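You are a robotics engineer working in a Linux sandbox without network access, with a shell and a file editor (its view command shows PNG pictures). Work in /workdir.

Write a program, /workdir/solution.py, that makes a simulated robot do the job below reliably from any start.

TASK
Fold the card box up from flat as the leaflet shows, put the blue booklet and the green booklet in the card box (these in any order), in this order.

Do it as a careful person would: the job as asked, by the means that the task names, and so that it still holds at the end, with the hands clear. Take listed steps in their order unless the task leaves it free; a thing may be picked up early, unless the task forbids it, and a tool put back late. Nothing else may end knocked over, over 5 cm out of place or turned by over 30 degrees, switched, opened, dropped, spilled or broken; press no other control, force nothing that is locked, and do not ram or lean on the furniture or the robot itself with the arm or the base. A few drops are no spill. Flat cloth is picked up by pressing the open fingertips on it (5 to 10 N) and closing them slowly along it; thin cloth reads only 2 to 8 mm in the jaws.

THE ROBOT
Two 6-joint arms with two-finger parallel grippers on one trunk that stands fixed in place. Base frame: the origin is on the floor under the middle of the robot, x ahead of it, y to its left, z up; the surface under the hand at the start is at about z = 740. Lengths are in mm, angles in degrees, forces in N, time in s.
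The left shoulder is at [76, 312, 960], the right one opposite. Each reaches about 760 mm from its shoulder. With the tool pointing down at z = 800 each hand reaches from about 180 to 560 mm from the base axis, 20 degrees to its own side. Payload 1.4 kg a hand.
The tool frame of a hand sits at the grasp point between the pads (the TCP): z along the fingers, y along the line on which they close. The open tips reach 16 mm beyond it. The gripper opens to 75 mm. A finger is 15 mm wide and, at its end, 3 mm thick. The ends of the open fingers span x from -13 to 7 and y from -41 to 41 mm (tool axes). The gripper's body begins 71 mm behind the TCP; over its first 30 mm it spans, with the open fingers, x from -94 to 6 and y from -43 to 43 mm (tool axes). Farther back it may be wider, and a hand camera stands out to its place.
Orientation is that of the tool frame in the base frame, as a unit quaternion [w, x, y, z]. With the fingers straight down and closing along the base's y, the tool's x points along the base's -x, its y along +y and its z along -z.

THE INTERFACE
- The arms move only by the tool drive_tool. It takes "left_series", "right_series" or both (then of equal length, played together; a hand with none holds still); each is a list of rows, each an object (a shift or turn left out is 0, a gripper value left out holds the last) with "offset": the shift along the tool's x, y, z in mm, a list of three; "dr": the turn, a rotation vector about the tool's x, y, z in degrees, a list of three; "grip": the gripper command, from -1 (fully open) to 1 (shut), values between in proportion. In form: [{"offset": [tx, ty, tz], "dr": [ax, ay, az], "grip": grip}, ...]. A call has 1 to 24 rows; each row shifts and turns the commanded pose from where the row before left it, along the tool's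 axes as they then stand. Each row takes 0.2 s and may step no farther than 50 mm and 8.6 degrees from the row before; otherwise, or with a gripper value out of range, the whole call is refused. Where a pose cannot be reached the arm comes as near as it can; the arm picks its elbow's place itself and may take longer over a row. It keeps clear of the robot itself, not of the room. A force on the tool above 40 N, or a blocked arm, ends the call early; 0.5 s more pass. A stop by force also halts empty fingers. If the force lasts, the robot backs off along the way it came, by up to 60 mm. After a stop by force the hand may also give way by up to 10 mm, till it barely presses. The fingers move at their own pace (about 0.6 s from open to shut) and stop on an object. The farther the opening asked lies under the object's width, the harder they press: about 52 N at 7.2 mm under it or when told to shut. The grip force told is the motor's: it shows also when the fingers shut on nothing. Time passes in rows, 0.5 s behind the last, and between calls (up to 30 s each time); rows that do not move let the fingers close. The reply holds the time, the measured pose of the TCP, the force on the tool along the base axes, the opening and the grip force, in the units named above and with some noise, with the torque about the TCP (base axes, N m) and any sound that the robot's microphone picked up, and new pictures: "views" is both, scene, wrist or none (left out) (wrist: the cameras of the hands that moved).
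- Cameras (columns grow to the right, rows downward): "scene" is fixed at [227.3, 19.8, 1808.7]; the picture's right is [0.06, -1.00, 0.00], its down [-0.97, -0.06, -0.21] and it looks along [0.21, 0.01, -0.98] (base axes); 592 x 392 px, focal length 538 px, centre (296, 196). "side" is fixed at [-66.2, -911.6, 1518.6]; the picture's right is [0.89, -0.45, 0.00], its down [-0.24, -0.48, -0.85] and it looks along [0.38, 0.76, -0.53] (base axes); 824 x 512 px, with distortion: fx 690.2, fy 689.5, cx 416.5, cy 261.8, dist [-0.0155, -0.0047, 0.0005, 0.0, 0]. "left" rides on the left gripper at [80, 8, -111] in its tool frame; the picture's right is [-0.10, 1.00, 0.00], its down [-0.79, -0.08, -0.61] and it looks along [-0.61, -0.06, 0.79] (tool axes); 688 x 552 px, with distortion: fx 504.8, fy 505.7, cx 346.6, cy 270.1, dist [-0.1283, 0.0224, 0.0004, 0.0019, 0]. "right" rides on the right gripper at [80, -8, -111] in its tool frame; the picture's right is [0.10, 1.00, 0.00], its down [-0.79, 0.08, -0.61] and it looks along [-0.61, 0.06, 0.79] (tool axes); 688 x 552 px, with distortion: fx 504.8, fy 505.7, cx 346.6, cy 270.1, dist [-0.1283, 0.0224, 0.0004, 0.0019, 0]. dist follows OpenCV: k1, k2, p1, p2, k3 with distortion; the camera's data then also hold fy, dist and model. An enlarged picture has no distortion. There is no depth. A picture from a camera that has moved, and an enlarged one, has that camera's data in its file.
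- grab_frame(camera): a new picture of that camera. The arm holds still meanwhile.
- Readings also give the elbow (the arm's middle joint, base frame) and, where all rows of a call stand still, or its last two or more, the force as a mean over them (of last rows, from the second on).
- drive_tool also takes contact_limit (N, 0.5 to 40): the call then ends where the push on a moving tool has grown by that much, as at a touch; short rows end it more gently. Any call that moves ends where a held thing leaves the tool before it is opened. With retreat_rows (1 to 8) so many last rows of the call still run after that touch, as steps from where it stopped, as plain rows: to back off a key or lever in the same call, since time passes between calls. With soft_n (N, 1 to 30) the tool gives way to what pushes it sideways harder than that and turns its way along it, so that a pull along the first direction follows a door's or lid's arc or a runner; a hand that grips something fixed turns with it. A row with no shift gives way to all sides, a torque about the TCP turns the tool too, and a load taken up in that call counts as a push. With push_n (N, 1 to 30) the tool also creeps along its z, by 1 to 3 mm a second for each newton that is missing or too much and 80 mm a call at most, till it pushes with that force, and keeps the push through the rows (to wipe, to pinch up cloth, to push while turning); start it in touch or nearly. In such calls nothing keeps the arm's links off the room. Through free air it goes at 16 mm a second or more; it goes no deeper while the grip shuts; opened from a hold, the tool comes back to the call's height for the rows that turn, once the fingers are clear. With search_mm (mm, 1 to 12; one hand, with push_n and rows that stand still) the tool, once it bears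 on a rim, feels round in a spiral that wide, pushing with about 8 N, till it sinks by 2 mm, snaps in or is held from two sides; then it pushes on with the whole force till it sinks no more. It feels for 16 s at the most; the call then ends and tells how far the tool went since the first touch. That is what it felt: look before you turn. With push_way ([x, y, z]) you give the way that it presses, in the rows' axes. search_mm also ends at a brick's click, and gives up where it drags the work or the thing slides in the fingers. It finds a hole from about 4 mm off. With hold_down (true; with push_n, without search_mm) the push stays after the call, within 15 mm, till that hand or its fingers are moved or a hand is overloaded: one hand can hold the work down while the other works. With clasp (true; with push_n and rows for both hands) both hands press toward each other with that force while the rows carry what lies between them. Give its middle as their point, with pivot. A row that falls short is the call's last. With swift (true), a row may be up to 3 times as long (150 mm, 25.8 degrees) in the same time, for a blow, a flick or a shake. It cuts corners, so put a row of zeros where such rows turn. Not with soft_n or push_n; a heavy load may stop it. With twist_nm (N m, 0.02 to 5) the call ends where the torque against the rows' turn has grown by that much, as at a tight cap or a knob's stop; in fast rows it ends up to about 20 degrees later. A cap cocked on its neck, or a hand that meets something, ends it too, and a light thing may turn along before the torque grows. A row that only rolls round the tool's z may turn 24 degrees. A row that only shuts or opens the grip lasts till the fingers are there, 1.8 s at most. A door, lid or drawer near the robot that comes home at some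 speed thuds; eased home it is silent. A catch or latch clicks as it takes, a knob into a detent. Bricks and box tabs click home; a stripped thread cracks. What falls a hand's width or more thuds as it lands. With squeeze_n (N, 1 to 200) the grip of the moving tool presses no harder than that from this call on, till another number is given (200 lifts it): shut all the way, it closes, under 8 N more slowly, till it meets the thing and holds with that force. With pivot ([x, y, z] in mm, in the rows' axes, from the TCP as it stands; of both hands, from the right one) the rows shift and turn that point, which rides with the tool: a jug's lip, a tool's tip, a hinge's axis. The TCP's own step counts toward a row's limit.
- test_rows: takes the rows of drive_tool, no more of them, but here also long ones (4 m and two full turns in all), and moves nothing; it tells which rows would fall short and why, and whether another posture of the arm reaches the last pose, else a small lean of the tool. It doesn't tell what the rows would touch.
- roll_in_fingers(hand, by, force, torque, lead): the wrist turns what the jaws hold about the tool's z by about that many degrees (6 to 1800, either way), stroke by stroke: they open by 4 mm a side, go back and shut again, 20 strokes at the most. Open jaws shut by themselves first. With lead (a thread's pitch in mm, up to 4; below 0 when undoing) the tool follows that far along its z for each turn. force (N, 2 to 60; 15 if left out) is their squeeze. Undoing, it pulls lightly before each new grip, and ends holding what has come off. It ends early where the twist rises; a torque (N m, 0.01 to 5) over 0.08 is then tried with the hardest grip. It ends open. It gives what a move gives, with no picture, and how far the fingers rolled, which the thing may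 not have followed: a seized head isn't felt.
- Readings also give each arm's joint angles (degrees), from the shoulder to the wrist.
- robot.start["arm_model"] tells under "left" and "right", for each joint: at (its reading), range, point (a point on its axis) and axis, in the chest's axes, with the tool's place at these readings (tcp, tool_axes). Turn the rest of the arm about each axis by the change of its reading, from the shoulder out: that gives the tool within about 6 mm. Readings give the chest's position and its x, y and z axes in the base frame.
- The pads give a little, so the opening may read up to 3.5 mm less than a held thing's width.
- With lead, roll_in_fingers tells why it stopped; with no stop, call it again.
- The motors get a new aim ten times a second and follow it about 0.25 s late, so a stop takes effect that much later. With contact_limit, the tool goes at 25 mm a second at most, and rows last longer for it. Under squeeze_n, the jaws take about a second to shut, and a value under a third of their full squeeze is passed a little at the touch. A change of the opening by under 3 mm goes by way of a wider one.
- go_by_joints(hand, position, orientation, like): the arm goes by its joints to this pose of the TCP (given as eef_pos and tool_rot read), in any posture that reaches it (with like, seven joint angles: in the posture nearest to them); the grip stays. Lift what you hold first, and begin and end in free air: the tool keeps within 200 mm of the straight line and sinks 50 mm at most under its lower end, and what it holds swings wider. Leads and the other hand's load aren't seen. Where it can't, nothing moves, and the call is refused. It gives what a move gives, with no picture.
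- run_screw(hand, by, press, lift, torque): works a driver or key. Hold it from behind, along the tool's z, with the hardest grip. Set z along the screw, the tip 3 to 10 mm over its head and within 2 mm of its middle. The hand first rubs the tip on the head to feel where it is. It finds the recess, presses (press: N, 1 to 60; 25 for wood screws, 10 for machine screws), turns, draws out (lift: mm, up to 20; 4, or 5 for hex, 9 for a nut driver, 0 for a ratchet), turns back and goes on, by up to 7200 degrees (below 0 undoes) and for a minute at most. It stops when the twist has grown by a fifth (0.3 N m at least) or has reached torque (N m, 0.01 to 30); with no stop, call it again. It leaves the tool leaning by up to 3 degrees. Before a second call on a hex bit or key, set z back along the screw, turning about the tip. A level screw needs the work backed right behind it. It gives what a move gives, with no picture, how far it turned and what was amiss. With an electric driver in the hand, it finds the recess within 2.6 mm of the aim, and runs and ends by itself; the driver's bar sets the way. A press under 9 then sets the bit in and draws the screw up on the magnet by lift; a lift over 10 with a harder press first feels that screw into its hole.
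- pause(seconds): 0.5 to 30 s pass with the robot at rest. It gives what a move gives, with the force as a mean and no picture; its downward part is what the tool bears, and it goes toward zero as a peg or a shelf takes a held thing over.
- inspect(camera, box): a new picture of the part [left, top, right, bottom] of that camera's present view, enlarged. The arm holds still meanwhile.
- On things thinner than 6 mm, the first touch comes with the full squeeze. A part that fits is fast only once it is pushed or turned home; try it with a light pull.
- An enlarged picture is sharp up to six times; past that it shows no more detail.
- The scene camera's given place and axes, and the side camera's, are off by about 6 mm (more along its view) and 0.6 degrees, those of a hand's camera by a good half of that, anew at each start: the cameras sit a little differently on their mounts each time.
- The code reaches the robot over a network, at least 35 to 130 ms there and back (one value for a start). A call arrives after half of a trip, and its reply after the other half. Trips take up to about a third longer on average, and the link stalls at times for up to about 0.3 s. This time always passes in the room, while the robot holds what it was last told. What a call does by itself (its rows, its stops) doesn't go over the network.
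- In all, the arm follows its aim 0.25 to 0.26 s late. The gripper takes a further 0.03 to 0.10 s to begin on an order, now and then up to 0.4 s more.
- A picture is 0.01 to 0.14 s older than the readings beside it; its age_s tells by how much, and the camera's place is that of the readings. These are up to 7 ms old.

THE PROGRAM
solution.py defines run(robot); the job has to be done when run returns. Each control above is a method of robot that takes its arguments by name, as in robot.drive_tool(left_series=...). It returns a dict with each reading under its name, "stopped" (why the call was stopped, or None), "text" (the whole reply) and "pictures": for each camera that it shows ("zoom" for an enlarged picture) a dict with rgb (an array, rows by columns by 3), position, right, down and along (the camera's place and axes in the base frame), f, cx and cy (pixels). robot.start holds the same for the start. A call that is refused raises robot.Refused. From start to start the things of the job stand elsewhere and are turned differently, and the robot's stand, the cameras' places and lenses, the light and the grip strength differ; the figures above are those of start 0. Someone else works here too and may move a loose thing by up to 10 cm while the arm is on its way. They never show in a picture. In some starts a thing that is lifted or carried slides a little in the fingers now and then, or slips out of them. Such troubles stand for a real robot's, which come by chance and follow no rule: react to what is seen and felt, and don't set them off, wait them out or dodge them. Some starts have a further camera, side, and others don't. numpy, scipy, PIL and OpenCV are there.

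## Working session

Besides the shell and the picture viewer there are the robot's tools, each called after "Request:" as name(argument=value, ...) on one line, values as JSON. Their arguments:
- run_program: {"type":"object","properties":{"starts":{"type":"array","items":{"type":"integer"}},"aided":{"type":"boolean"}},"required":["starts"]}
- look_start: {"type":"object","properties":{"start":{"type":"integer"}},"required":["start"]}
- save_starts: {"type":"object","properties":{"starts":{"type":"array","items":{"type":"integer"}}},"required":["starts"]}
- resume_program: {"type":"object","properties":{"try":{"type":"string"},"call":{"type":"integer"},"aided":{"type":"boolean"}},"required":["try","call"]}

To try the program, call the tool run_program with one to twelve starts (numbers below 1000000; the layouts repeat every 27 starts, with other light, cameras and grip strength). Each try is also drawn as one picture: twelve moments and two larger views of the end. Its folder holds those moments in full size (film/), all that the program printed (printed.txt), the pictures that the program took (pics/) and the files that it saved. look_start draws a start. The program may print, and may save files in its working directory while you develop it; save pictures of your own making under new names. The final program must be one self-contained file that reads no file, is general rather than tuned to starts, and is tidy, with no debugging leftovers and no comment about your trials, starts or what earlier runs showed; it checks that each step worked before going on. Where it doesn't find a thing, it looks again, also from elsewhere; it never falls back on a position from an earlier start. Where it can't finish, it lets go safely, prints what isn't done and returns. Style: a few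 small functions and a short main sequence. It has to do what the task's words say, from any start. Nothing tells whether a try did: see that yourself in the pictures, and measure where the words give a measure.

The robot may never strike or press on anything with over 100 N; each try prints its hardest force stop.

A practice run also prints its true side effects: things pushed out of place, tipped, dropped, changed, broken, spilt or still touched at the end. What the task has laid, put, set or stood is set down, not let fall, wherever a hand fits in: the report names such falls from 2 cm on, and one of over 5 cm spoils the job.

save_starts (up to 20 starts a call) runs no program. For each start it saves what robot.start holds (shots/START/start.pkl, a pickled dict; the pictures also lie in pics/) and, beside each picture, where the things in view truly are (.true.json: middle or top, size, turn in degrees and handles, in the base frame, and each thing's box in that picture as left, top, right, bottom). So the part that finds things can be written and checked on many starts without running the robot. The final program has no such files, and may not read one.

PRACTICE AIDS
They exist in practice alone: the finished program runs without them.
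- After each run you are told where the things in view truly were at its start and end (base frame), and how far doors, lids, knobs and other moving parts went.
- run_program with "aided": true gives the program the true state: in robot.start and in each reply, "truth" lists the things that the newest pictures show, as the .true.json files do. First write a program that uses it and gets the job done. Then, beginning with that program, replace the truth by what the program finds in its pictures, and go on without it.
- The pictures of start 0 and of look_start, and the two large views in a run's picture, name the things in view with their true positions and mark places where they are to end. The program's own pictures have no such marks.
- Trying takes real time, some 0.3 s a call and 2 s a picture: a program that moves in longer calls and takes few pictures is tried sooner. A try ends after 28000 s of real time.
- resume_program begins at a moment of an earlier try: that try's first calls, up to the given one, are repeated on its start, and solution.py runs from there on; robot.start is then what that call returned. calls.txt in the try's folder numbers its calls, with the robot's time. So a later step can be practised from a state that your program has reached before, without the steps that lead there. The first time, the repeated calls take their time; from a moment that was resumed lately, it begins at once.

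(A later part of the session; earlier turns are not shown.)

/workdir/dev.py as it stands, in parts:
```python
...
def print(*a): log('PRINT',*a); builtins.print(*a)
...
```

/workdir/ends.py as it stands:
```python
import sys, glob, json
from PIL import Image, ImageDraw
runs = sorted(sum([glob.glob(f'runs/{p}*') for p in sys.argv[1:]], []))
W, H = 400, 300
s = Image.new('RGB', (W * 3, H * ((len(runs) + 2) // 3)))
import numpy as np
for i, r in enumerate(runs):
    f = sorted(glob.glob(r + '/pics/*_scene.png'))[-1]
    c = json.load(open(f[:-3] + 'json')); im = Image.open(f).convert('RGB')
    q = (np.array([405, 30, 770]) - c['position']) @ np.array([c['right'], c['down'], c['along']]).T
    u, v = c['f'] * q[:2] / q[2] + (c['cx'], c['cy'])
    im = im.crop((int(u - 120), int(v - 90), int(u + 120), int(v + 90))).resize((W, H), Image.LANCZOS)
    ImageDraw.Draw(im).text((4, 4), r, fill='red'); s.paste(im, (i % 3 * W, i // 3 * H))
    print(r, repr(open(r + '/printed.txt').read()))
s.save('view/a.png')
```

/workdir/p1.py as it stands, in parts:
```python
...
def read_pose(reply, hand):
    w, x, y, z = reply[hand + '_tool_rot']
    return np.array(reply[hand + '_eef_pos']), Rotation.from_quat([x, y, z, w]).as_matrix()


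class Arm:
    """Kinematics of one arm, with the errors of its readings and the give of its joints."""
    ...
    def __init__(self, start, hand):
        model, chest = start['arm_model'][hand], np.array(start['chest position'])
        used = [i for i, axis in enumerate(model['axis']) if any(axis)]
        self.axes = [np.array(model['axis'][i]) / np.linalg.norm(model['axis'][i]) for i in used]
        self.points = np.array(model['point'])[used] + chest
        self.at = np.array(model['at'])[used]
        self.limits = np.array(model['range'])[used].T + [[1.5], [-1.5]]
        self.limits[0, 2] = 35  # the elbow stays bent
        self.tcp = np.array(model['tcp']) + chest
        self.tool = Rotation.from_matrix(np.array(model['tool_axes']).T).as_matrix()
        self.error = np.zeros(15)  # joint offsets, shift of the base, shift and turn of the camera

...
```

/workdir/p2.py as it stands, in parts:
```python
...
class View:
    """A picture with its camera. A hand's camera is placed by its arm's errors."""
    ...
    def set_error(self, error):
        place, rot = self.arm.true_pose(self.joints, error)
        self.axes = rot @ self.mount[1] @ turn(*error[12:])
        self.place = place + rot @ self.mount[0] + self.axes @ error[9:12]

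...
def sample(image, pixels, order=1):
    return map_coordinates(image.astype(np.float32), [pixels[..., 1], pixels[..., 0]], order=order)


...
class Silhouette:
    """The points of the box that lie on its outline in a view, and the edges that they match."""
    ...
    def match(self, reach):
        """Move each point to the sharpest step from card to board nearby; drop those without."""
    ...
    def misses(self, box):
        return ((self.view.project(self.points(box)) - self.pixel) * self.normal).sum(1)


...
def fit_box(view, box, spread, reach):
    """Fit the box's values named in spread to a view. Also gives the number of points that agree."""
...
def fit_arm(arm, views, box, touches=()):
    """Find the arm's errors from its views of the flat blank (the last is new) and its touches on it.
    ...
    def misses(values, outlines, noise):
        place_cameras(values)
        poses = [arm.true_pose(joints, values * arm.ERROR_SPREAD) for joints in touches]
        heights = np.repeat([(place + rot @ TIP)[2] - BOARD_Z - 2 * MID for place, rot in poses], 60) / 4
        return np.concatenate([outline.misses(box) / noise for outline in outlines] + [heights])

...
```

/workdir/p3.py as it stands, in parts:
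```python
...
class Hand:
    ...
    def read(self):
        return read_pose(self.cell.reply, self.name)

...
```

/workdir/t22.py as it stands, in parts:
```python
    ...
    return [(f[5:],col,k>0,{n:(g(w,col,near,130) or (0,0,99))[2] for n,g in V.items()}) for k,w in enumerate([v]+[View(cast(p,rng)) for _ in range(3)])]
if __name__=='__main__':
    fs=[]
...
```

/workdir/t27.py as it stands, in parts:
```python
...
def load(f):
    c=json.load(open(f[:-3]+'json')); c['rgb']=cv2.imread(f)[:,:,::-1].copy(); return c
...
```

View /workdir/view/a.png

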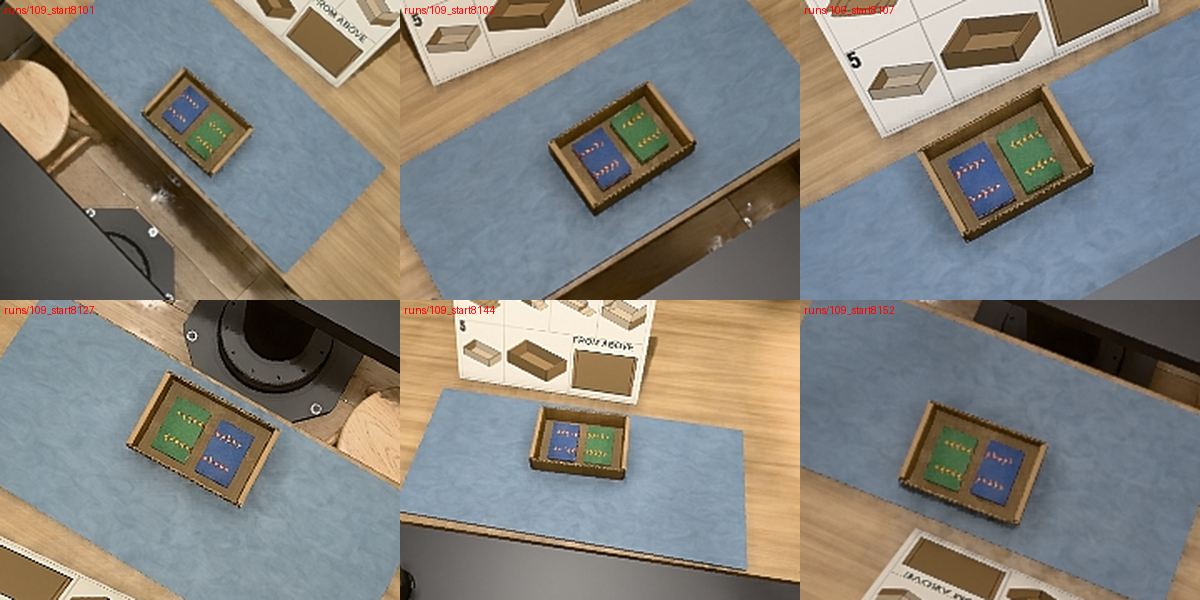

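Request:
run_program(starts=[8135,8139,8141,8146,8150,8153])

```text
start 8135: the program ran to its end; ended at 385 s after 253 calls; force stops 0; side effects: none; picture: runs/110_start8135/film.png
truly, at the start (base frame, mm): card box middle [416.0, 20.0, 753.0], turned -89.0 degrees; blue booklet middle [438.0, 284.0, 763.0], turned -76.0 degrees; card box inside top [420.0, 20.0, 755.0], turned -89.0 degrees; green booklet middle [320.0, -234.0, 763.0], turned 131.0 degrees; card box right front ear middle [333.0, -98.0, 753.0], turned to 0.0 degrees (shut 90.0, open 0.0); card box right wall top middle [418.0, -125.0, 753.0], turned to 0.0 degrees (shut 90.0, open 0.0); card box right outer wall middle [418.0, -97.0, 753.0], turned to 0.0 degrees (shut 90.0, open 0.0); card box right inner wall middle [418.0, -152.0, 753.0], turned to 0.0 degrees (shut 90.0, open 0.0); card box front wall middle [330.0, 19.0, 753.0], turned to 0.0 degrees (shut 90.0, open 0.0); blue work board middle [406.0, 20.0, 746.0], turned -89.0 degrees; card box right back ear middle [502.0, -95.0, 753.0], turned to 0.0 degrees (shut 90.0, open 0.0); card box back wall middle [501.0, 21.0, 753.0], turned to 0.0 degrees (shut 90.0, open 0.0); card box left front ear middle [330.0, 136.0, 753.0], turned to 0.0 degrees (shut 90.0, open 0.0); card box left outer wall middle [414.0, 138.0, 753.0], turned to 0.0 degrees (shut 90.0, open 0.0); card box left wall top middle [414.0, 165.0, 753.0], turned to 0.0 degrees (shut 90.0, open 0.0); card box left back ear middle [498.0, 138.0, 753.0], turned to 0.0 degrees (shut 90.0, open 0.0)
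truly, at the end (base frame, mm): card box middle [417.0, 14.0, 753.0], turned -90.0 degrees; blue booklet middle [415.0, 51.0, 766.0], turned -90.0 degrees; card box inside top [421.0, 14.0, 755.0], turned -90.0 degrees; green booklet middle [420.0, -23.0, 766.0], turned 90.0 degrees; blue paste cloth middle [582.0, -620.0, 767.0], its own corners [[643.0, -620.0, 755.0], [602.0, -696.0, 746.0], [651.0, -654.0, 746.0], [542.0, -529.0, 741.0]], 20% lying open; card box left front ear middle [382.0, 104.0, 777.0], turned to 89.5 degrees (shut 90.0, open 0.0); card box left wall top middle [417.0, 104.0, 802.0], turned to 80.8 degrees (shut 90.0, open 0.0); card box left outer wall middle [417.0, 107.0, 778.0], turned to 89.5 degrees (shut 90.0, open 0.0)
truly, parts that move: card box right front ear turns from 90 (shut) to 0 (open) degrees: 0 at the start, 0 to 158.4 on the way, 89.5 at the end; card box right wall top turns from 90 (shut) to 0 (open) degrees: 0 at the start, 0 to 99.8 on the way, 81 at the end; card box right outer wall turns from 90 (shut) to 0 (open) degrees: 0 at the start, 0 to 90.6 on the way, 89.5 at the end; card box right inner wall turns from 90 (shut) to 0 (open) degrees: 0 at the start, 0 to 109 on the way, 98.1 at the end; card box front wall turns from 90 (shut) to 0 (open) degrees: 0 at the start, 0 to 93.4 on the way, 89.5 at the end; card box right back ear turns from 90 (shut) to 0 (open) degrees: 0 at the start, -28 to 159.3 on the way, 89.5 at the end; card box back wall turns from 90 (shut) to 0 (open) degrees: 0 at the start, 0 to 148.9 on the way, 88.4 at the end; card box left front ear turns from 90 (shut) to 0 (open) degrees: 0 at the start, 0 to 158.1 on the way, 89.5 at the end

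start 8139: the program ran to its end; ended at 398 s after 262 calls; force stops 0; side effects: none; picture: runs/110_start8139/film.png
truly, at the start (base frame, mm): card box middle [416.0, 41.0, 753.0], turned -90.0 degrees; blue booklet middle [439.0, 364.0, 763.0], turned -132.0 degrees; card box inside top [420.0, 41.0, 755.0], turned -90.0 degrees; green booklet middle [310.0, -243.0, 763.0], turned 154.0 degrees; card box right front ear middle [331.0, -76.0, 753.0], turned to 0.0 degrees (shut 90.0, open 0.0); card box right wall top middle [415.0, -104.0, 753.0], turned to 0.0 degrees (shut 90.0, open 0.0); card box right inner wall middle [415.0, -131.0, 753.0], turned to 0.0 degrees (shut 90.0, open 0.0); card box right outer wall middle [416.0, -77.0, 753.0], turned to 0.0 degrees (shut 90.0, open 0.0); card box front wall middle [331.0, 41.0, 753.0], turned to 0.0 degrees (shut 90.0, open 0.0); card box right back ear middle [500.0, -76.0, 753.0], turned to 0.0 degrees (shut 90.0, open 0.0); blue work board middle [406.0, 41.0, 746.0], turned -90.0 degrees; card box back wall middle [502.0, 40.0, 753.0], turned to 0.0 degrees (shut 90.0, open 0.0); card box left front ear middle [333.0, 158.0, 753.0], turned to 0.0 degrees (shut 90.0, open 0.0); card box left outer wall middle [417.0, 158.0, 753.0], turned to 0.0 degrees (shut 90.0, open 0.0); card box left wall top middle [417.0, 186.0, 753.0], turned to 0.0 degrees (shut 90.0, open 0.0); card box left inner wall middle [417.0, 213.0, 753.0], turned to 0.0 degrees (shut 90.0, open 0.0)
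truly, at the end (base frame, mm): card box middle [402.0, 43.0, 753.0], turned -89.0 degrees; blue booklet middle [403.0, 80.0, 766.0], turned -90.0 degrees; card box inside top [406.0, 43.0, 755.0], turned -89.0 degrees; green booklet middle [401.0, 8.0, 766.0], turned 91.0 degrees; blue paste cloth middle [582.0, -620.0, 767.0], its own corners [[643.0, -620.0, 755.0], [602.0, -696.0, 746.0], [651.0, -654.0, 746.0], [542.0, -529.0, 741.0]], 20% lying open; card box left wall top middle [400.0, 134.0, 802.0], turned to 80.6 degrees (shut 90.0, open 0.0); card box left front ear middle [365.0, 133.0, 777.0], turned to 89.5 degrees (shut 90.0, open 0.0); card box left outer wall middle [400.0, 137.0, 778.0], turned to 89.5 degrees (shut 90.0, open 0.0); card box left inner wall middle [400.0, 130.0, 779.0], turned to 98.5 degrees (shut 90.0, open 0.0); card box left back ear middle [435.0, 134.0, 777.0], turned to 89.5 degrees (shut 90.0, open 0.0)
truly, parts that move: card box right front ear turns from 90 (shut) to 0 (open) degrees: 0 at the start, 0 to 158.3 on the way, 89.5 at the end; card box right wall top turns from 90 (shut) to 0 (open) degrees: 0 at the start, 0 to 100.3 on the way, 80.5 at the end; card box right inner wall turns from 90 (shut) to 0 (open) degrees: 0 at the start, 0 to 108.7 on the way, 98.5 at the end; card box right outer wall turns from 90 (shut) to 0 (open) degrees: 0 at the start, 0 to 90.6 on the way, 89.5 at the end; card box front wall turns from 90 (shut) to 0 (open) degrees: 0 at the start, 0 to 94.1 on the way, 89.2 at the end; card box right back ear turns from 90 (shut) to 0 (open) degrees: 0 at the start, -36.4 to 159.5 on the way, 89.5 at the end; card box back wall turns from 90 (shut) to 0 (open) degrees: 0 at the start, 0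 to 151.1 on the way, 89.3 at the end; card box left front ear turns from 90 (shut) to 0 (open) degrees: 0 at the start, 0 to 158.3 on the way, 89.5 at the end

start 8141: the program ran to its end; ended at 392 s after 251 calls; force stops 0; side effects: none; picture: runs/110_start8141/film.png
truly, at the start (base frame, mm): card box middle [417.0, 10.0, 753.0], turned -91.0 degrees; blue booklet middle [483.0, 354.0, 762.0], turned 148.0 degrees; card box inside top [421.0, 10.0, 755.0], turned -91.0 degrees; green booklet middle [421.0, -287.0, 763.0], turned -85.0 degrees; card box right front ear middle [331.0, -105.0, 753.0], turned to 0.0 degrees (shut 90.0, open 0.0); card box left front ear middle [335.0, 128.0, 753.0], turned to 0.0 degrees (shut 90.0, open 0.0); card box right outer wall middle [416.0, -107.0, 753.0], turned to 0.0 degrees (shut 90.0, open 0.0); card box right wall top middle [415.0, -135.0, 753.0], turned to 0.0 degrees (shut 90.0, open 0.0); card box right inner wall middle [415.0, -161.0, 753.0], turned to 0.0 degrees (shut 90.0, open 0.0); card box left wall top middle [419.0, 155.0, 753.0], turned to 0.0 degrees (shut 90.0, open 0.0); card box front wall middle [332.0, 12.0, 753.0], turned to -0.0 degrees (shut 90.0, open 0.0); card box left outer wall middle [419.0, 128.0, 753.0], turned to 0.0 degrees (shut 90.0, open 0.0); card box left inner wall middle [420.0, 182.0, 753.0], turned to 0.0 degrees (shut 90.0, open 0.0); blue work board middle [407.0, 10.0, 746.0], turned -91.0 degrees; card box right back ear middle [500.0, -108.0, 753.0], turned to 0.0 degrees (shut 90.0, open 0.0); card box left back ear middle [503.0, 126.0, 753.0], turned to 0.0 degrees (shut 90.0, open 0.0)
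truly, at the end (base frame, mm): card box middle [408.0, 8.0, 753.0], turned -89.0 degrees; blue booklet middle [411.0, 45.0, 766.0], turned 90.0 degrees; card box inside top [412.0, 8.0, 755.0], turned -89.0 degrees; green booklet middle [413.0, -27.0, 766.0], turned -89.0 degrees; blue paste cloth middle [582.0, -620.0, 767.0], its own corners [[643.0, -620.0, 755.0], [602.0, -696.0, 746.0], [651.0, -654.0, 746.0], [542.0, -529.0, 741.0]], 20% lying open; card box left wall top middle [406.0, 98.0, 802.0], turned to 80.1 degrees (shut 90.0, open 0.0); card box left front ear middle [371.0, 97.0, 777.0], turned to 89.5 degrees (shut 90.0, open 0.0); card box left outer wall middle [406.0, 102.0, 778.0], turned to 89.5 degrees (shut 90.0, open 0.0)
truly, parts that move: card box right front ear turns from 90 (shut) to 0 (open) degrees: 0 at the start, 0 to 159.5 on the way, 89.5 at the end; card box left front ear turns from 90 (shut) to 0 (open) degrees: 0 at the start, 0 to 157.9 on the way, 89.5 at the end; card box right outer wall turns from 90 (shut) to 0 (open) degrees: 0 at the start, 0 to 90.6 on the way, 89.5 at the end; card box right wall top turns from 90 (shut) to 0 (open) degrees: 0 at the start, 0 to 99.8 on the way, 80.5 at the end; card box right inner wall turns from 90 (shut) to 0 (open) degrees: 0 at the start, 0 to 110.1 on the way, 98.6 at the end; card box left wall top turns from 90 (shut) to 0 (open) degrees: 0 at the start, 0 to 99.3 on the way, 80.1 at the end; card box front wall turns from 90 (shut) to 0 (open) degrees: -0 at the start, -0 to 93.5 on the way, 89.4 at the end; card box left outer wall turns from 90 (shut) to 0 (open) degrees: 0 at the start, 0 to 90.6 on the way, 89.5 at the end

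start 8146: the program ran to its end; ended at 468 s after 315 calls; force stops 0; side effects: none; picture: runs/110_start8146/film.png
truly, at the start (base frame, mm): card box middle [512.0, 23.0, 753.0], turned -90.0 degrees; blue booklet middle [438.0, 331.0, 763.0], turned -152.0 degrees; card box inside top [516.0, 23.0, 755.0], turned -90.0 degrees; green booklet middle [561.0, -334.0, 759.0], turned -96.0 degrees; card box left front ear middle [428.0, 140.0, 753.0], turned to 0.0 degrees (shut 90.0, open 0.0); card box front wall middle [426.0, 23.0, 753.0], turned to -0.0 degrees (shut 90.0, open 0.0); card box left outer wall middle [512.0, 140.0, 753.0], turned to 0.0 degrees (shut 90.0, open 0.0); card box right front ear middle [428.0, -94.0, 753.0], turned to 0.0 degrees (shut 90.0, open 0.0); card box left wall top middle [512.0, 168.0, 753.0], turned to 0.0 degrees (shut 90.0, open 0.0); blue work board middle [502.0, 23.0, 746.0], turned -90.0 degrees; card box left inner wall middle [512.0, 195.0, 753.0], turned to 0.0 degrees (shut 90.0, open 0.0); card box right outer wall middle [512.0, -95.0, 753.0], turned to 0.0 degrees (shut 90.0, open 0.0); card box right wall top middle [512.0, -122.0, 753.0], turned to 0.0 degrees (shut 90.0, open 0.0); card box left back ear middle [596.0, 140.0, 753.0], turned to 0.0 degrees (shut 90.0, open 0.0); card box back wall middle [598.0, 23.0, 753.0], turned to -0.0 degrees (shut 90.0, open 0.0); card box right inner wall middle [512.0, -149.0, 753.0], turned to 0.0 degrees (shut 90.0, open 0.0)
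truly, at the end (base frame, mm): card box middle [440.0, 24.0, 753.0], turned -90.0 degrees; blue booklet middle [439.0, 63.0, 766.0], turned -90.0 degrees; card box inside top [444.0, 24.0, 755.0], turned -90.0 degrees; green booklet middle [440.0, -12.0, 766.0], turned -86.0 degrees; card box left front ear middle [405.0, 114.0, 777.0], turned to 89.5 degrees (shut 90.0, open 0.0); card box left wall top middle [440.0, 114.0, 802.0], turned to 80.5 degrees (shut 90.0, open 0.0); card box left outer wall middle [440.0, 118.0, 778.0], turned to 89.5 degrees (shut 90.0, open 0.0)
truly, parts that move: card box left front ear turns from 90 (shut) to 0 (open) degrees: 0 at the start, 0 to 158.3 on the way, 89.5 at the end; card box front wall turns from 90 (shut) to 0 (open) degrees: -0 at the start, -0 to 94.5 on the way, 89.2 at the end; card box left outer wall turns from 90 (shut) to 0 (open) degrees: 0 at the start, 0 to 90.6 on the way, 89.5 at the end; card box right front ear turns from 90 (shut) to 0 (open) degrees: 0 at the start, 0 to 154.3 on the way, 89.5 at the end; card box left wall top turns from 90 (shut) to 0 (open) degrees: 0 at the start, 0 to 99.7 on the way, 80.5 at the end; card box left inner wall turns from 90 (shut) to 0 (open) degrees: 0 at the start, 0 to 110.2 on the way, 98.5 at the end; card box right outer wall turns from 90 (shut) to 0 (open) degrees: 0 at the start, 0 to 90.6 on the way, 89.5 at the end; card box right wall top turns from 90 (shut) to 0 (open) degrees: 0 at the start, 0 to 100.2 on the way, 81.2 at the end
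Trying to calibrate the left arm: the left camera does not agree with the scene camera
Trying to calibrate the left arm: the left camera does not agree with the scene camera

start 8150: the program ran to its end; ended at 400 s after 252 calls; force stops 0; side effects: none; picture: runs/110_start8150/film.png
truly, at the start (base frame, mm): card box middle [418.0, 30.0, 753.0], turned -90.0 degrees; blue booklet middle [427.0, 406.0, 758.0], turned 125.0 degrees; card box inside top [422.0, 30.0, 755.0], turned -90.0 degrees; green booklet middle [494.0, -271.0, 763.0], turned -39.0 degrees; card box right front ear middle [335.0, -88.0, 753.0], turned to 0.0 degrees (shut 90.0, open 0.0); card box right wall top middle [419.0, -115.0, 753.0], turned to 0.0 degrees (shut 90.0, open 0.0); card box right inner wall middle [420.0, -142.0, 753.0], turned to 0.0 degrees (shut 90.0, open 0.0); card box right outer wall middle [419.0, -88.0, 753.0], turned to 0.0 degrees (shut 90.0, open 0.0); card box left front ear middle [333.0, 146.0, 753.0], turned to 0.0 degrees (shut 90.0, open 0.0); card box front wall middle [333.0, 29.0, 753.0], turned to 0.0 degrees (shut 90.0, open 0.0); blue work board middle [408.0, 30.0, 746.0], turned -90.0 degrees; card box left wall top middle [417.0, 175.0, 753.0], turned to 0.0 degrees (shut 90.0, open 0.0); card box left outer wall middle [417.0, 147.0, 753.0], turned to 0.0 degrees (shut 90.0, open 0.0); card box left inner wall middle [417.0, 201.0, 753.0], turned to 0.0 degrees (shut 90.0, open 0.0); card box right back ear middle [504.0, -86.0, 753.0], turned to 0.0 degrees (shut 90.0, open 0.0); card box back wall middle [504.0, 30.0, 753.0], turned to 0.0 degrees (shut 90.0, open 0.0)
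truly, at the end (base frame, mm): card box middle [384.0, 24.0, 753.0], turned -88.0 degrees; blue booklet middle [387.0, 59.0, 766.0], turned 90.0 degrees; card box inside top [388.0, 24.0, 755.0], turned -88.0 degrees; green booklet middle [388.0, -12.0, 766.0], turned -88.0 degrees; blue paste cloth middle [582.0, -620.0, 767.0], its own corners [[643.0, -620.0, 755.0], [602.0, -696.0, 746.0], [651.0, -654.0, 746.0], [542.0, -529.0, 741.0]], 20% lying open; card box left wall top middle [381.0, 114.0, 802.0], turned to 79.9 degrees (shut 90.0, open 0.0); card box left front ear middle [346.0, 113.0, 776.0], turned to 89.5 degrees (shut 90.0, open 0.0); card box left outer wall middle [381.0, 118.0, 778.0], turned to 89.5 degrees (shut 90.0, open 0.0); card box left inner wall middle [381.0, 111.0, 779.0], turned to 99.1 degrees (shut 90.0, open 0.0)
truly, parts that move: card box right front ear turns from 90 (shut) to 0 (open) degrees: 0 at the start, 0 to 158.7 on the way, 89.5 at the end; card box right wall top turns from 90 (shut) to 0 (open) degrees: 0 at the start, 0 to 99.9 on the way, 81.8 at the end; card box right inner wall turns from 90 (shut) to 0 (open) degrees: 0 at the start, 0 to 110.1 on the way, 97.3 at the end; card box right outer wall turns from 90 (shut) to 0 (open) degrees: 0 at the start, 0 to 90.6 on the way, 89.5 at the end; card box left front ear turns from 90 (shut) to 0 (open) degrees: 0 at the start, 0 to 158.8 on the way, 89.5 at the end; card box front wall turns from 90 (shut) to 0 (open) degrees: 0 at the start, 0 to 94 on the way, 89.9 at the end; card box left wall top turns from 90 (shut) to 0 (open) degrees: 0 at the start, 0 to 100 on the way, 79.9 at the end; card box left outer wall turns from 90 (shut) to 0 (open) degrees: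 0 at the start, 0 to 90.5 on the way, 89.5 at the end

start 8153: the program ran to its end; ended at 408 s after 262 calls; force stops 0; side effects: none; picture: runs/110_start8153/film.png
truly, at the start (base frame, mm): card box middle [473.0, 29.0, 753.0], turned -90.0 degrees; blue booklet middle [389.0, 368.0, 763.0], turned -86.0 degrees; card box inside top [477.0, 29.0, 755.0], turned -90.0 degrees; green booklet middle [399.0, -282.0, 763.0], turned 118.0 degrees; card box left front ear middle [388.0, 145.0, 753.0], turned to 0.0 degrees (shut 90.0, open 0.0); card box right front ear middle [389.0, -88.0, 753.0], turned to 0.0 degrees (shut 90.0, open 0.0); card box left wall top middle [472.0, 174.0, 753.0], turned to 0.0 degrees (shut 90.0, open 0.0); card box left inner wall middle [472.0, 201.0, 753.0], turned to 0.0 degrees (shut 90.0, open 0.0); card box left outer wall middle [472.0, 147.0, 753.0], turned to 0.0 degrees (shut 90.0, open 0.0); card box front wall middle [387.0, 29.0, 753.0], turned to 0.0 degrees (shut 90.0, open 0.0); card box right outer wall middle [473.0, -88.0, 753.0], turned to 0.0 degrees (shut 90.0, open 0.0); card box right wall top middle [473.0, -116.0, 753.0], turned to 0.0 degrees (shut 90.0, open 0.0); card box right inner wall middle [473.0, -143.0, 753.0], turned to 0.0 degrees (shut 90.0, open 0.0); blue work board middle [463.0, 29.0, 746.0], turned -90.0 degrees; card box left back ear middle [556.0, 146.0, 753.0], turned to 0.0 degrees (shut 90.0, open 0.0); card box right back ear middle [557.0, -87.0, 753.0], turned to 0.0 degrees (shut 90.0, open 0.0)
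truly, at the end (base frame, mm): card box middle [399.0, 25.0, 753.0], turned -86.0 degrees; blue booklet middle [405.0, 63.0, 766.0], turned -87.0 degrees; card box inside top [403.0, 26.0, 755.0], turned -86.0 degrees; green booklet middle [409.0, -10.0, 766.0], turned 94.0 degrees; blue paste cloth middle [632.0, -620.0, 767.0], its own corners [[694.0, -620.0, 755.0], [652.0, -696.0, 746.0], [701.0, -654.0, 746.0], [592.0, -529.0, 741.0]], 20% lying open; card box left wall top middle [394.0, 115.0, 802.0], turned to 80.8 degrees (shut 90.0, open 0.0); card box left front ear middle [359.0, 113.0, 776.0], turned to 89.5 degrees (shut 90.0, open 0.0); card box left outer wall middle [394.0, 119.0, 778.0], turned to 89.5 degrees (shut 90.0, open 0.0); card box right front ear middle [370.0, -67.0, 776.0], turned to 89.5 degrees (shut 90.0, open 0.0); card box right wall top middle [405.0, -65.0, 802.0], turned to 80.4 degrees (shut 90.0, open 0.0); card box left inner wall middle [394.0, 112.0, 779.0], turned to 98.2 degrees (shut 90.0, open 0.0); card box right outer wall middle [405.0, -68.0, 778.0], turned to 89.5 degrees (shut 90.0, open 0.0)
truly, parts that move: card box left front ear turns from 90 (shut) to 0 (open) degrees: 0 at the start, 0 to 157.1 on the way, 89.5 at the end; card box right front ear turns from 90 (shut) to 0 (open) degrees: 0 at the start, 0 to 158.5 on the way, 89.5 at the end; card box left wall top turns from 90 (shut) to 0 (open) degrees: 0 at the start, 0 to 99.9 on the way, 80.8 at the end; card box left inner wall turns from 90 (shut) to 0 (open) degrees: 0 at the start, 0 to 107.9 on the way, 98.2 at the end; card box left outer wall turns from 90 (shut) to 0 (open) degrees: 0 at the start, 0 to 90.6 on the way, 89.5 at the end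; card box front wall turns from 90 (shut) to 0 (open) degrees: 0 at the start, 0 to 94.4 on the way, 89.7 at the end; card box right outer wall turns from 90 (shut) to 0 (open) degrees: 0 at the start, 0 to 90.6 on the way, 89.5 at the end; card box right wall top turns from 90 (shut) to 0 (open) degrees: 0 at the start, 0 to 100 on the way, 80.4 at the end
```

```bash
cd /workdir && python3 ends.py 110
```

```text
runs/110_start8135 ''
runs/110_start8139 ''
runs/110_start8141 ''
runs/110_start8146 'Trying to calibrate the left arm: the left camera does not agree with the scene camera\nTrying to calibrate the left arm: the left camera does not agree with the scene camera\n'
runs/110_start8150 ''
runs/110_start8153 ''
```

View /workdir/view/a.png

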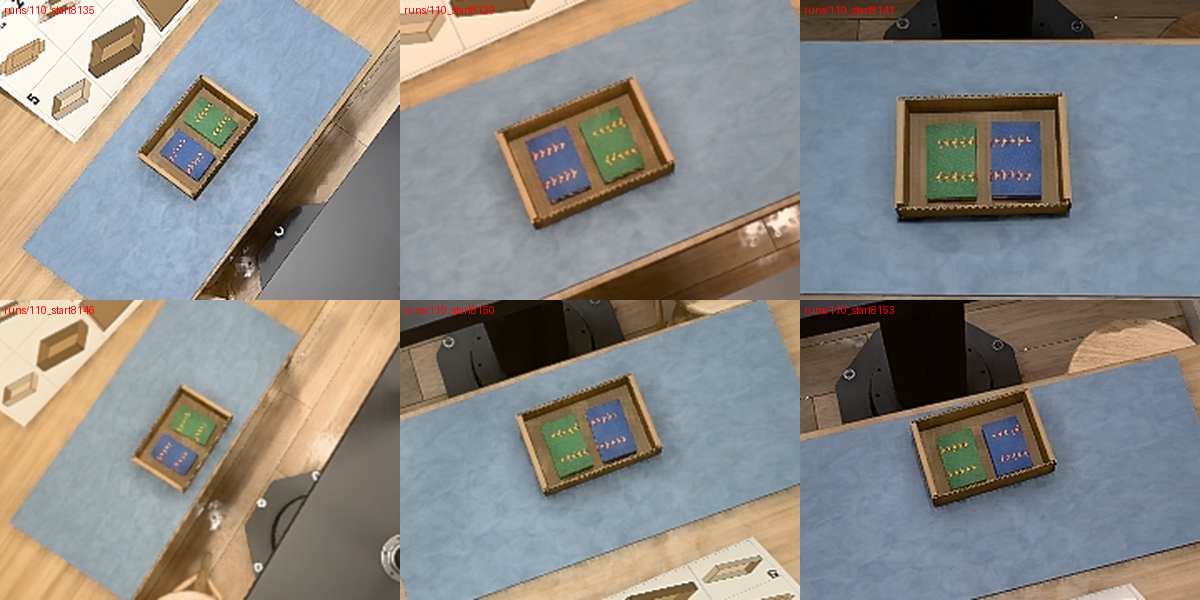

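```bash
cd /workdir && md5sum solution.py old/v79/solution.py && sed -n 15,70p runs/110_start8146/calls.txt | cut -c1-110; ls runs/110_start8146/pics/*.png | head -30 | xargs -n1 basename | tr '\n' ' '; cat sh2.py; for r in runs/109_* runs/110_*; do echo $r $(grep -c "click" $r/calls.txt) $(grep -ci "thud" $r/calls.txt); done
```

```text
23ffabf527c8a8f8388098a18b5d295f  solution.py
23ffabf527c8a8f8388098a18b5d295f  old/v79/solution.py
15 25.0 s drive_tool
16 26.0 s pause
17 26.0 s grab_frame
18 30.3 s drive_tool
19 32.5 s drive_tool
20 36.7 s drive_tool
21 38.1 s go_by_joints
22 38.2 s grab_frame
23 41.1 s drive_tool
24 42.1 s pause
25 42.2 s grab_frame
26 47.0 s drive_tool
27 48.1 s pause
28 48.1 s grab_frame
29 52.3 s drive_tool
30 53.3 s pause
31 53.4 s grab_frame
32 56.2 s drive_tool
33 57.3 s pause
34 57.3 s grab_frame
35 60.2 s drive_tool
36 61.2 s pause
37 61.3 s grab_frame
38 64.2 s drive_tool
39 65.8 s drive_tool
40 67.1 s go_by_joints
41 67.1 s grab_frame
42 69.9 s drive_tool
43 71.0 s pause
44 71.0 s grab_frame
45 75.7 s drive_tool
46 76.7 s pause
47 76.7 s grab_frame
48 80.9 s drive_tool
49 82.0 s pause
50 82.0 s grab_frame
51 84.8 s drive_tool
52 85.8 s pause
53 85.8 s grab_frame
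54 88.8 s drive_tool
55 89.9 s pause
56 89.9 s grab_frame
57 92.9 s drive_tool
58 94.5 s drive_tool
59 95.8 s go_by_joints
60 95.8 s grab_frame
61 98.6 s drive_tool
62 99.7 s pause
63 99.7 s grab_frame
64 104.2 s drive_tool
65 105.3 s pause
66 105.3 s grab_frame
67 109.2 s drive_tool
68 110.4 s pause
69 110.4 s grab_frame
70 113.3 s drive_tool
000_left.png 000_right.png 000_scene.png 000_side.png 002_scene.png 005_right.png 009_right.png 013_right.png 017_right.png 020_right.png 027_scene.png 030_left.png 034_left.png 038_left.png 041_left.png 045_left.png 050_scene.png 053_left.png 057_left.png 061_left.png 064_left.png 068_left.png 073_scene.png 076_left.png 080_left.png 084_left.png 087_left.png 091_left.png 097_scene.png 101_left.png import sys
from PIL import Image, ImageDraw
def sheet(run, names, out):
    ims=[Image.open(f'runs/{run}/pics/{n}.png').convert('RGB') for n in names]
    W,H=500,400
    s=Image.new('RGB',(W*3,H*((len(ims)+2)//3)))
    for i,(im,n) in enumerate(zip(ims,names)):
        im.thumbnail((W,H)); ImageDraw.Draw(im).text((4,4),n,fill='red'); s.paste(im,(i%3*W,i//3*H))
    s.save(out)
sheet(sys.argv[1], sys.argv[2:], 'view/a.png')
runs/109_start8101 0 0
runs/109_start8102 0 0
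runs/109_start8107 0 0
runs/109_start8127 0 0
runs/109_start8144 0 0
runs/109_start8152 0 0
runs/110_start8135 0 0
runs/110_start8139 0 0
runs/110_start8141 0 0
runs/110_start8146 0 0
runs/110_start8150 0 0
runs/110_start8153 0 0
```

```bash
cd /workdir && python3 sh2.py 110_start8146 027_scene 030_left 034_left 038_left 041_left 045_left
```

```text
(no output)
```

View /workdir/view/a.png

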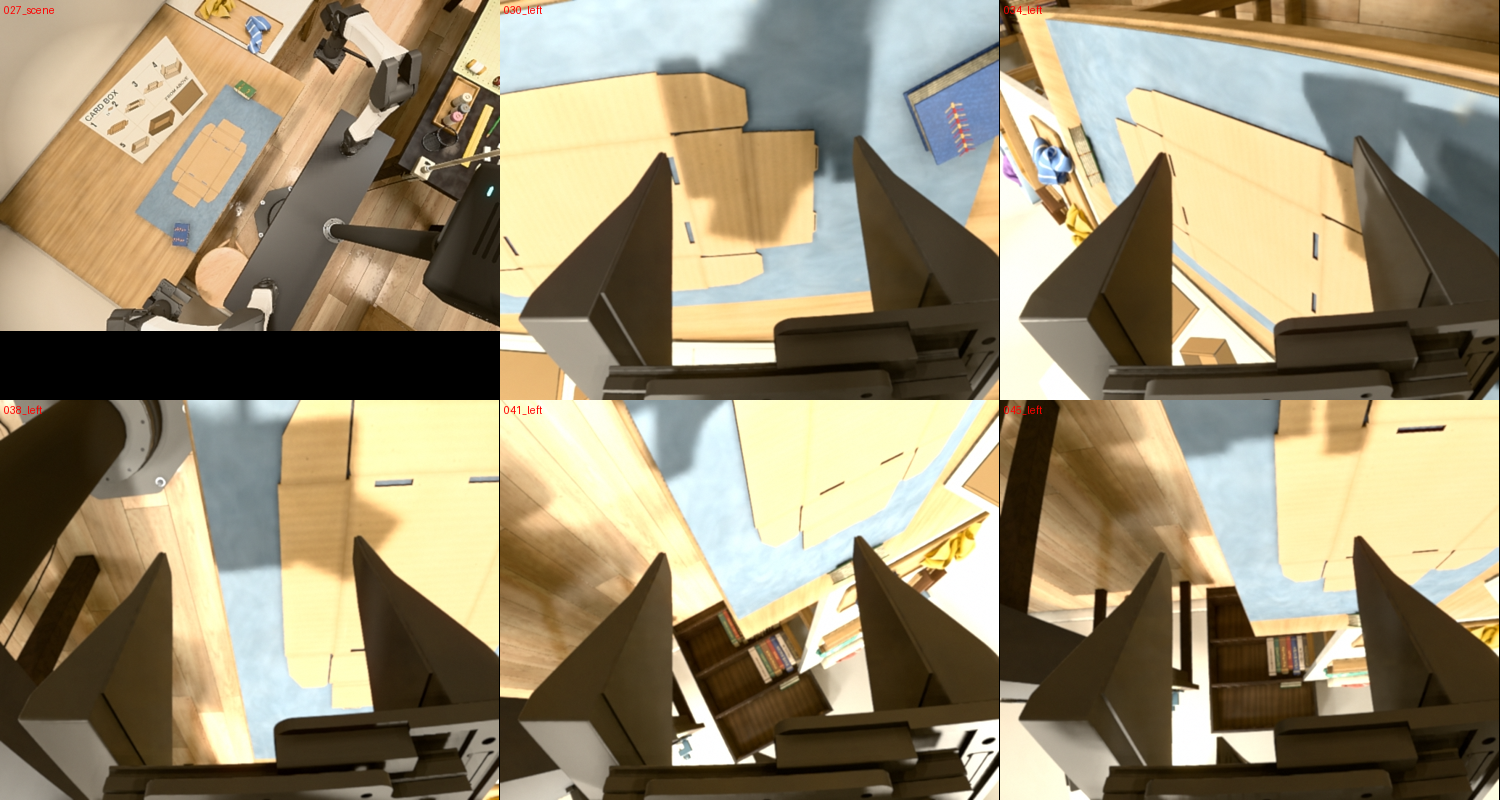

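Request:
save_starts(starts=[8146])

```text
shots/8146: start.pkl, pics/000_scene.true.json, pics/000_right.true.json, pics/000_left.true.json, pics/000_side.true.json
```

```bash
cd /workdir && cat > t30.py <<'E'
import sys, json, pickle, glob, numpy as np
from PIL import Image
exec(open('p1.py').read()+open('p2.py').read())
np.set_printoptions(linewidth=200, precision=1, suppress=True)
def pic(f):
    p=json.load(open(f[:-3]+'json')); p['rgb']=np.array(Image.open(f).convert('RGB')); return p
def axes(p): return np.array([p['right'],p['down'],p['along']]).T
def replay(run,start,hand,scene,names,verbose=True):
    st=pickle.load(open(f'shots/{start}/start.pkl','rb'))
    P0,R0=read_pose(st,hand); p0=st['pictures'][hand]
    mp,mr=R0.T@(np.array(p0['position'])-P0),R0.T@axes(p0)
    sv=View(pic(f'runs/{run}/pics/{scene}.png')); spread={'x':100,'y':100,'yaw':5,'z':8}
    box,_=fit_box(sv,{'x':420,'y':0,'yaw':0},spread,200); box,n=fit_box(sv,box,spread,20); box={'home':box['x'],**box,'z':0}
    arm=Arm(st,hand); views=[]; out=[]
    for nm in names:
        p=pic(f'runs/{run}/pics/{nm}.png'); R=Rotation.from_matrix(axes(p)@mr.T).as_matrix(); P=np.array(p['position'])-R@mp
        views.append(View(p,arm,(P,R))); n=fit_arm(arm,views,box)
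        for v in views: v.set_error(arm.error)
        each=[(int((abs(o.misses(box))<2).sum())) for o in (Silhouette(v,box).match(3) for v in views)]
        out.append((n,each,abs(arm.error/arm.ERROR_SPREAD).max()))
        if verbose: print(nm,n,each,'max sigma %.1f'%out[-1][2],arm.error)
    return out,views,box
if __name__=='__main__':
    for sc,names in (('027_scene','030 034 038 041 045'),('050_scene','053 057 061 064 068'),('073_scene','076 080 084 087 091')):
        o,views,box=replay('110_start8146',8146,'left',sc,[n+'_left' for n in names.split()]); print(box)
    v=views[-1]; s=Silhouette(v,box); im=v.picture['rgb'].copy()
    for q in s.pixel: cv2.circle(im,tuple(np.int32(q).tolist()),2,(255,0,0),-1)
    a=s.pixel-3*s.normal; b=s.pixel+3*s.normal; ok=(s.pixel>0).all(1)&(s.pixel<[688,552]).all(1)
    print(np.c_[s.pixel,sample(v.tint,a)*100,sample(v.tint,b)*100,sample(v.light,a),sample(v.light,b)][ok][::4])
    for q in s.match(3).pixel: cv2.circle(im,tuple(np.int32(q).tolist()),2,(0,160,0),-1)
    Image.fromarray(im).save('view/a.png')
E
python3 t30.py
```

```text
030_left 138 [138] max sigma 1.1 [-0.1  0.5 -0.5  1.4  2.2  0.7 13.  -5.4  0.  -0.3  0.9  1.1  0.   0.   0. ]
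034_left 130 [135, 130] max sigma 1.3 [ 0.4 -0.1 -0.   1.6  2.2  1.3 15.4 -2.8  0.  -0.2  0.8  3.  -0.   0.   0. ]
038_left 130 [133, 130, 138] max sigma 1.4 [ 0.7  0.1 -0.   1.5  2.8  1.7 16.3  1.6 -0.  -3.6  0.6  1.8 -0.1 -0.4 -0.2]
041_left 43 [135, 130, 138, 42] max sigma 1.6 [ 0.6 -0.1  0.7  1.3  2.7  1.6 19.1  0.3 -0.  -3.5  1.3  0.3 -0.2 -0.4 -0.2]
045_left 36 [134, 129, 126, 36, 159] max sigma 1.4 [ 0.9  0.5 -0.1  1.3  2.4  1.9 17.   4.5 -0.  -3.6  1.1  0.5 -0.2 -0.2 -0. ]
{'home': np.float64(522.6616021434378), 'x': np.float64(522.6616021434378), 'y': np.float64(25.35793667601076), 'yaw': np.float64(-0.016660849961055973), 'z': 0}
053_left 138 [137] max sigma 1.1 [-0.1  0.5 -0.5  1.3  2.2  0.8 13.  -5.5  0.  -0.3  0.9  1.2  0.   0.   0. ]
057_left 128 [134, 128] max sigma 1.2 [ 0.4  0.3 -0.4  1.6  2.2  1.3 14.7 -2.4  0.  -0.3  0.9  2.2  0.   0.   0. ]
061_left 130 [133, 130, 155] max sigma 1.3 [ 0.7  0.5 -0.3  1.5  2.8  1.8 16.   2.1 -0.  -4.   0.7  0.8 -0.1 -0.4 -0.2]
064_left 88 [137, 130, 155, 88] max sigma 1.6 [ 0.6  0.3  0.6  1.   2.5  1.7 19.8  1.8 -0.  -4.1  2.5 -2.5 -0.2 -0.4 -0.1]
068_left 19 [135, 129, 155, 88, 22] max sigma 1.6 [ 0.7  0.4  0.5  1.   2.5  1.7 19.5  2.1 -0.  -4.1  2.8 -2.9 -0.2 -0.4 -0.1]
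{'home': np.float64(522.6854718925017), 'x': np.float64(522.6854718925017), 'y': np.float64(25.331025529757753), 'yaw': np.float64(-0.009128609245662703), 'z': 0}
076_left 138 [137] max sigma 1.1 [-0.1  0.5 -0.5  1.3  2.2  0.8 13.  -5.4  0.  -0.3  0.9  1.1  0.   0.   0. ]
080_left 69 [136, 69] max sigma 1.2 [ 0.3  0.4 -0.5  1.7  2.2  1.1 14.1 -3.9  0.   0.3  0.7  2.4 -0.   0.  -0. ]
084_left 70 [134, 70, 142] max sigma 1.4 [ 0.8  0.3 -0.1  1.5  2.6  1.9 16.8  3.   0.  -3.8  0.4  1.4 -0.2 -0.3 -0.1]
087_left 73 [135, 72, 141, 121] max sigma 1.8 [ 0.5 -0.5  1.4  1.2  2.6  1.5 21.3 -1.7 -0.  -3.2  2.4 -0.4 -0.2 -0.4 -0.2]
091_left 70 [136, 73, 137, 124, 160] max sigma 1.9 [ 0.3 -0.8  1.9  1.1  2.4  1.3 22.9 -2.4 -0.  -3.2  2.2 -0.6 -0.3 -0.2 -0.1]
{'home': np.float64(522.6817549421387), 'x': np.float64(522.6817549421387), 'y': np.float64(25.325661657683018), 'yaw': np.float64(-0.017558552068992483), 'z': 0}
[[386.1 228.4   8.5   1.3 673.5 654.1]
 [383.2 225.2   9.5  -3.5 675.8 640.7]
 [383.  220.2  10.2  -3.5 683.9 626.8]
 [382.8 215.   10.2  -3.1 686.2 617.1]
 [382.6 209.6  10.   -2.8 686.7 615.7]
 [382.4 203.8  10.3  -2.8 683.1 596. ]
 [382.2 197.7  10.6  -3.1 680.  591.8]
 [382.  191.3  11.   -3.1 680.  608.8]
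 [381.7 184.5  10.9  -3.  678.9 603.5]
 [381.5 177.3  10.8  -2.8 679.6 599.3]
 [381.2 169.6  10.8  -2.5 682.1 595.9]
 [380.9 161.5  11.3  -2.6 677.2 583.7]
 [380.5 152.9  11.2  -2.8 676.5 592.4]
 [380.2 143.7  11.6  -2.9 676.  589.5]
 [379.8 133.8  10.8  -3.2 682.6 577. ]
 [379.4 123.3  10.5  -2.5 687.  586.3]
 [379.  112.   10.3  -2.4 688.2 593.3]
 [378.5  99.8  10.5  -1.9 688.7 605.8]
 [378.   86.7  11.   -2.5 683.6 580. ]
 [377.4  72.6  10.7  -2.1 687.4 574.5]
 [376.8  57.3  17.1  -2.4 613.9 535. ]
 [383.8  25.4  20.8   2.9 466.8 282.7]
 [387.4 231.7   9.9  -2.7 688.7 654.5]
 [388.1 236.2   9.5  -3.1 692.6 676.4]
 [388.8 240.5   8.7  -3.8 696.7 686.3]
 [393.5 245.7   7.8  -4.3 697.9 653.1]
 [404.8 251.9   7.5  -4.  698.2 675.9]
 [425.7 250.9   7.9  -3.8 701.4 681.2]
 [687.  204.3   7.8   0.  669.5   0. ]
 [673.7 211.9   9.9  -4.1 681.9 642.2]
 [660.2 221.4   9.1  -4.5 685.7 633. ]
 [640.7 229.9   8.8  -4.4 686.4 638.6]
 [620.8 235.5   8.5  -4.6 680.7 641.9]
 [601.1 236.5   7.3  -4.1 671.9 633.6]
 [588.3 239.2  10.7  -4.  671.6 639.9]
 [579.  246.8   9.8  -3.4 684.9 669.7]
 [570.4 253.9   9.8  -3.9 685.9 642.3]
 [550.1 258.7  31.1  30.3 135.6 133.1]
 [527.2 259.4  28.3  23.1 136.2 140.7]
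 [506.3 261.1  21.5  21.6 138.7 138.6]
 [485.3 262.8   8.9  -4.1 691.8 662.4]
 [460.5 265.8   8.3  -4.4 687.8 667.7]
 [444.4 265.4  -0.1  -4.2 679.7 659.5]
 [444.6 257.6   9.6  -4.1 673.6 623.4]
 [445.1 254.3  10.2  -4.2 667.5 621.5]
 [445.7 249.   10.9  -3.3 662.2 624.6]]
```

View /workdir/view/a.png

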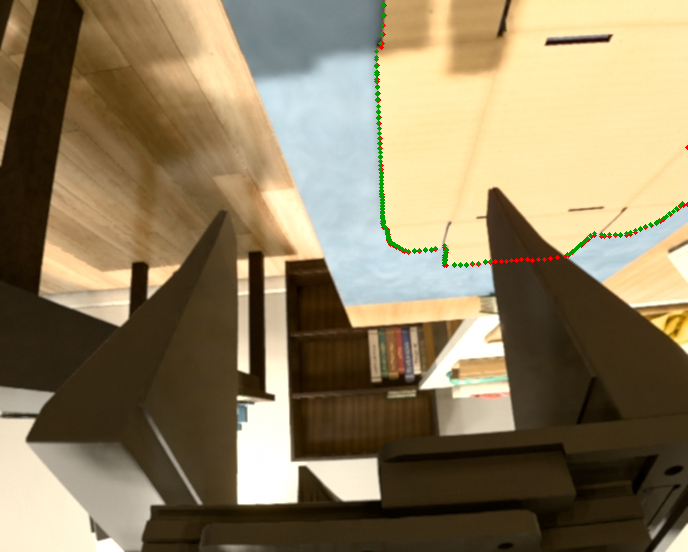

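Request:
save_starts(starts=[8101,8102,8107,8127,8144,8152,8135,8139,8141,8150,8153,8121,8122,8123,8124,8125,8126,8119,8114])

```text
shots/8101: start.pkl, pics/000_scene.true.json, pics/000_right.true.json, pics/000_left.true.json, pics/000_side.true.json
shots/8102: start.pkl, pics/000_scene.true.json, pics/000_right.true.json, pics/000_left.true.json, pics/000_side.true.json
shots/8107: start.pkl, pics/000_scene.true.json, pics/000_right.true.json, pics/000_left.true.json, pics/000_side.true.json
shots/8127: start.pkl, pics/000_scene.true.json, pics/000_right.true.json, pics/000_left.true.json, pics/000_side.true.json
shots/8144: start.pkl, pics/000_scene.true.json, pics/000_right.true.json, pics/000_left.true.json, pics/000_side.true.json
shots/8152: start.pkl, pics/000_scene.true.json, pics/000_right.true.json, pics/000_left.true.json, pics/000_side.true.json
shots/8135: start.pkl, pics/000_scene.true.json, pics/000_right.true.json, pics/000_left.true.json, pics/000_side.true.json
shots/8139: start.pkl, pics/000_scene.true.json, pics/000_right.true.json, pics/000_left.true.json, pics/000_side.true.json
shots/8141: start.pkl, pics/000_scene.true.json, pics/000_right.true.json, pics/000_left.true.json, pics/000_side.true.json
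shots/8150: start.pkl, pics/000_scene.true.json, pics/000_right.true.json, pics/000_left.true.json, pics/000_side.true.json
shots/8153: start.pkl, pics/000_scene.true.json, pics/000_right.true.json, pics/000_left.true.json, pics/000_side.true.json
shots/8121: start.pkl, pics/000_scene.true.json, pics/000_right.true.json, pics/000_left.true.json, pics/000_side.true.json
shots/8122: start.pkl, pics/000_scene.true.json, pics/000_right.true.json, pics/000_left.true.json, pics/000_side.true.json
shots/8123: start.pkl, pics/000_scene.true.json, pics/000_right.true.json, pics/000_left.true.json, pics/000_side.true.json
shots/8124: start.pkl, pics/000_scene.true.json, pics/000_right.true.json, pics/000_left.true.json, pics/000_side.true.json
shots/8125: start.pkl, pics/000_scene.true.json, pics/000_right.true.json, pics/000_left.true.json, pics/000_side.true.json
shots/8126: start.pkl, pics/000_scene.true.json, pics/000_right.true.json, pics/000_left.true.json, pics/000_side.true.json
shots/8119: start.pkl, pics/000_scene.true.json, pics/000_right.true.json, pics/000_left.true.json, pics/000_side.true.json
shots/8114: start.pkl, pics/000_scene.true.json, pics/000_right.true.json, pics/000_left.true.json, pics/000_side.true.json
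```

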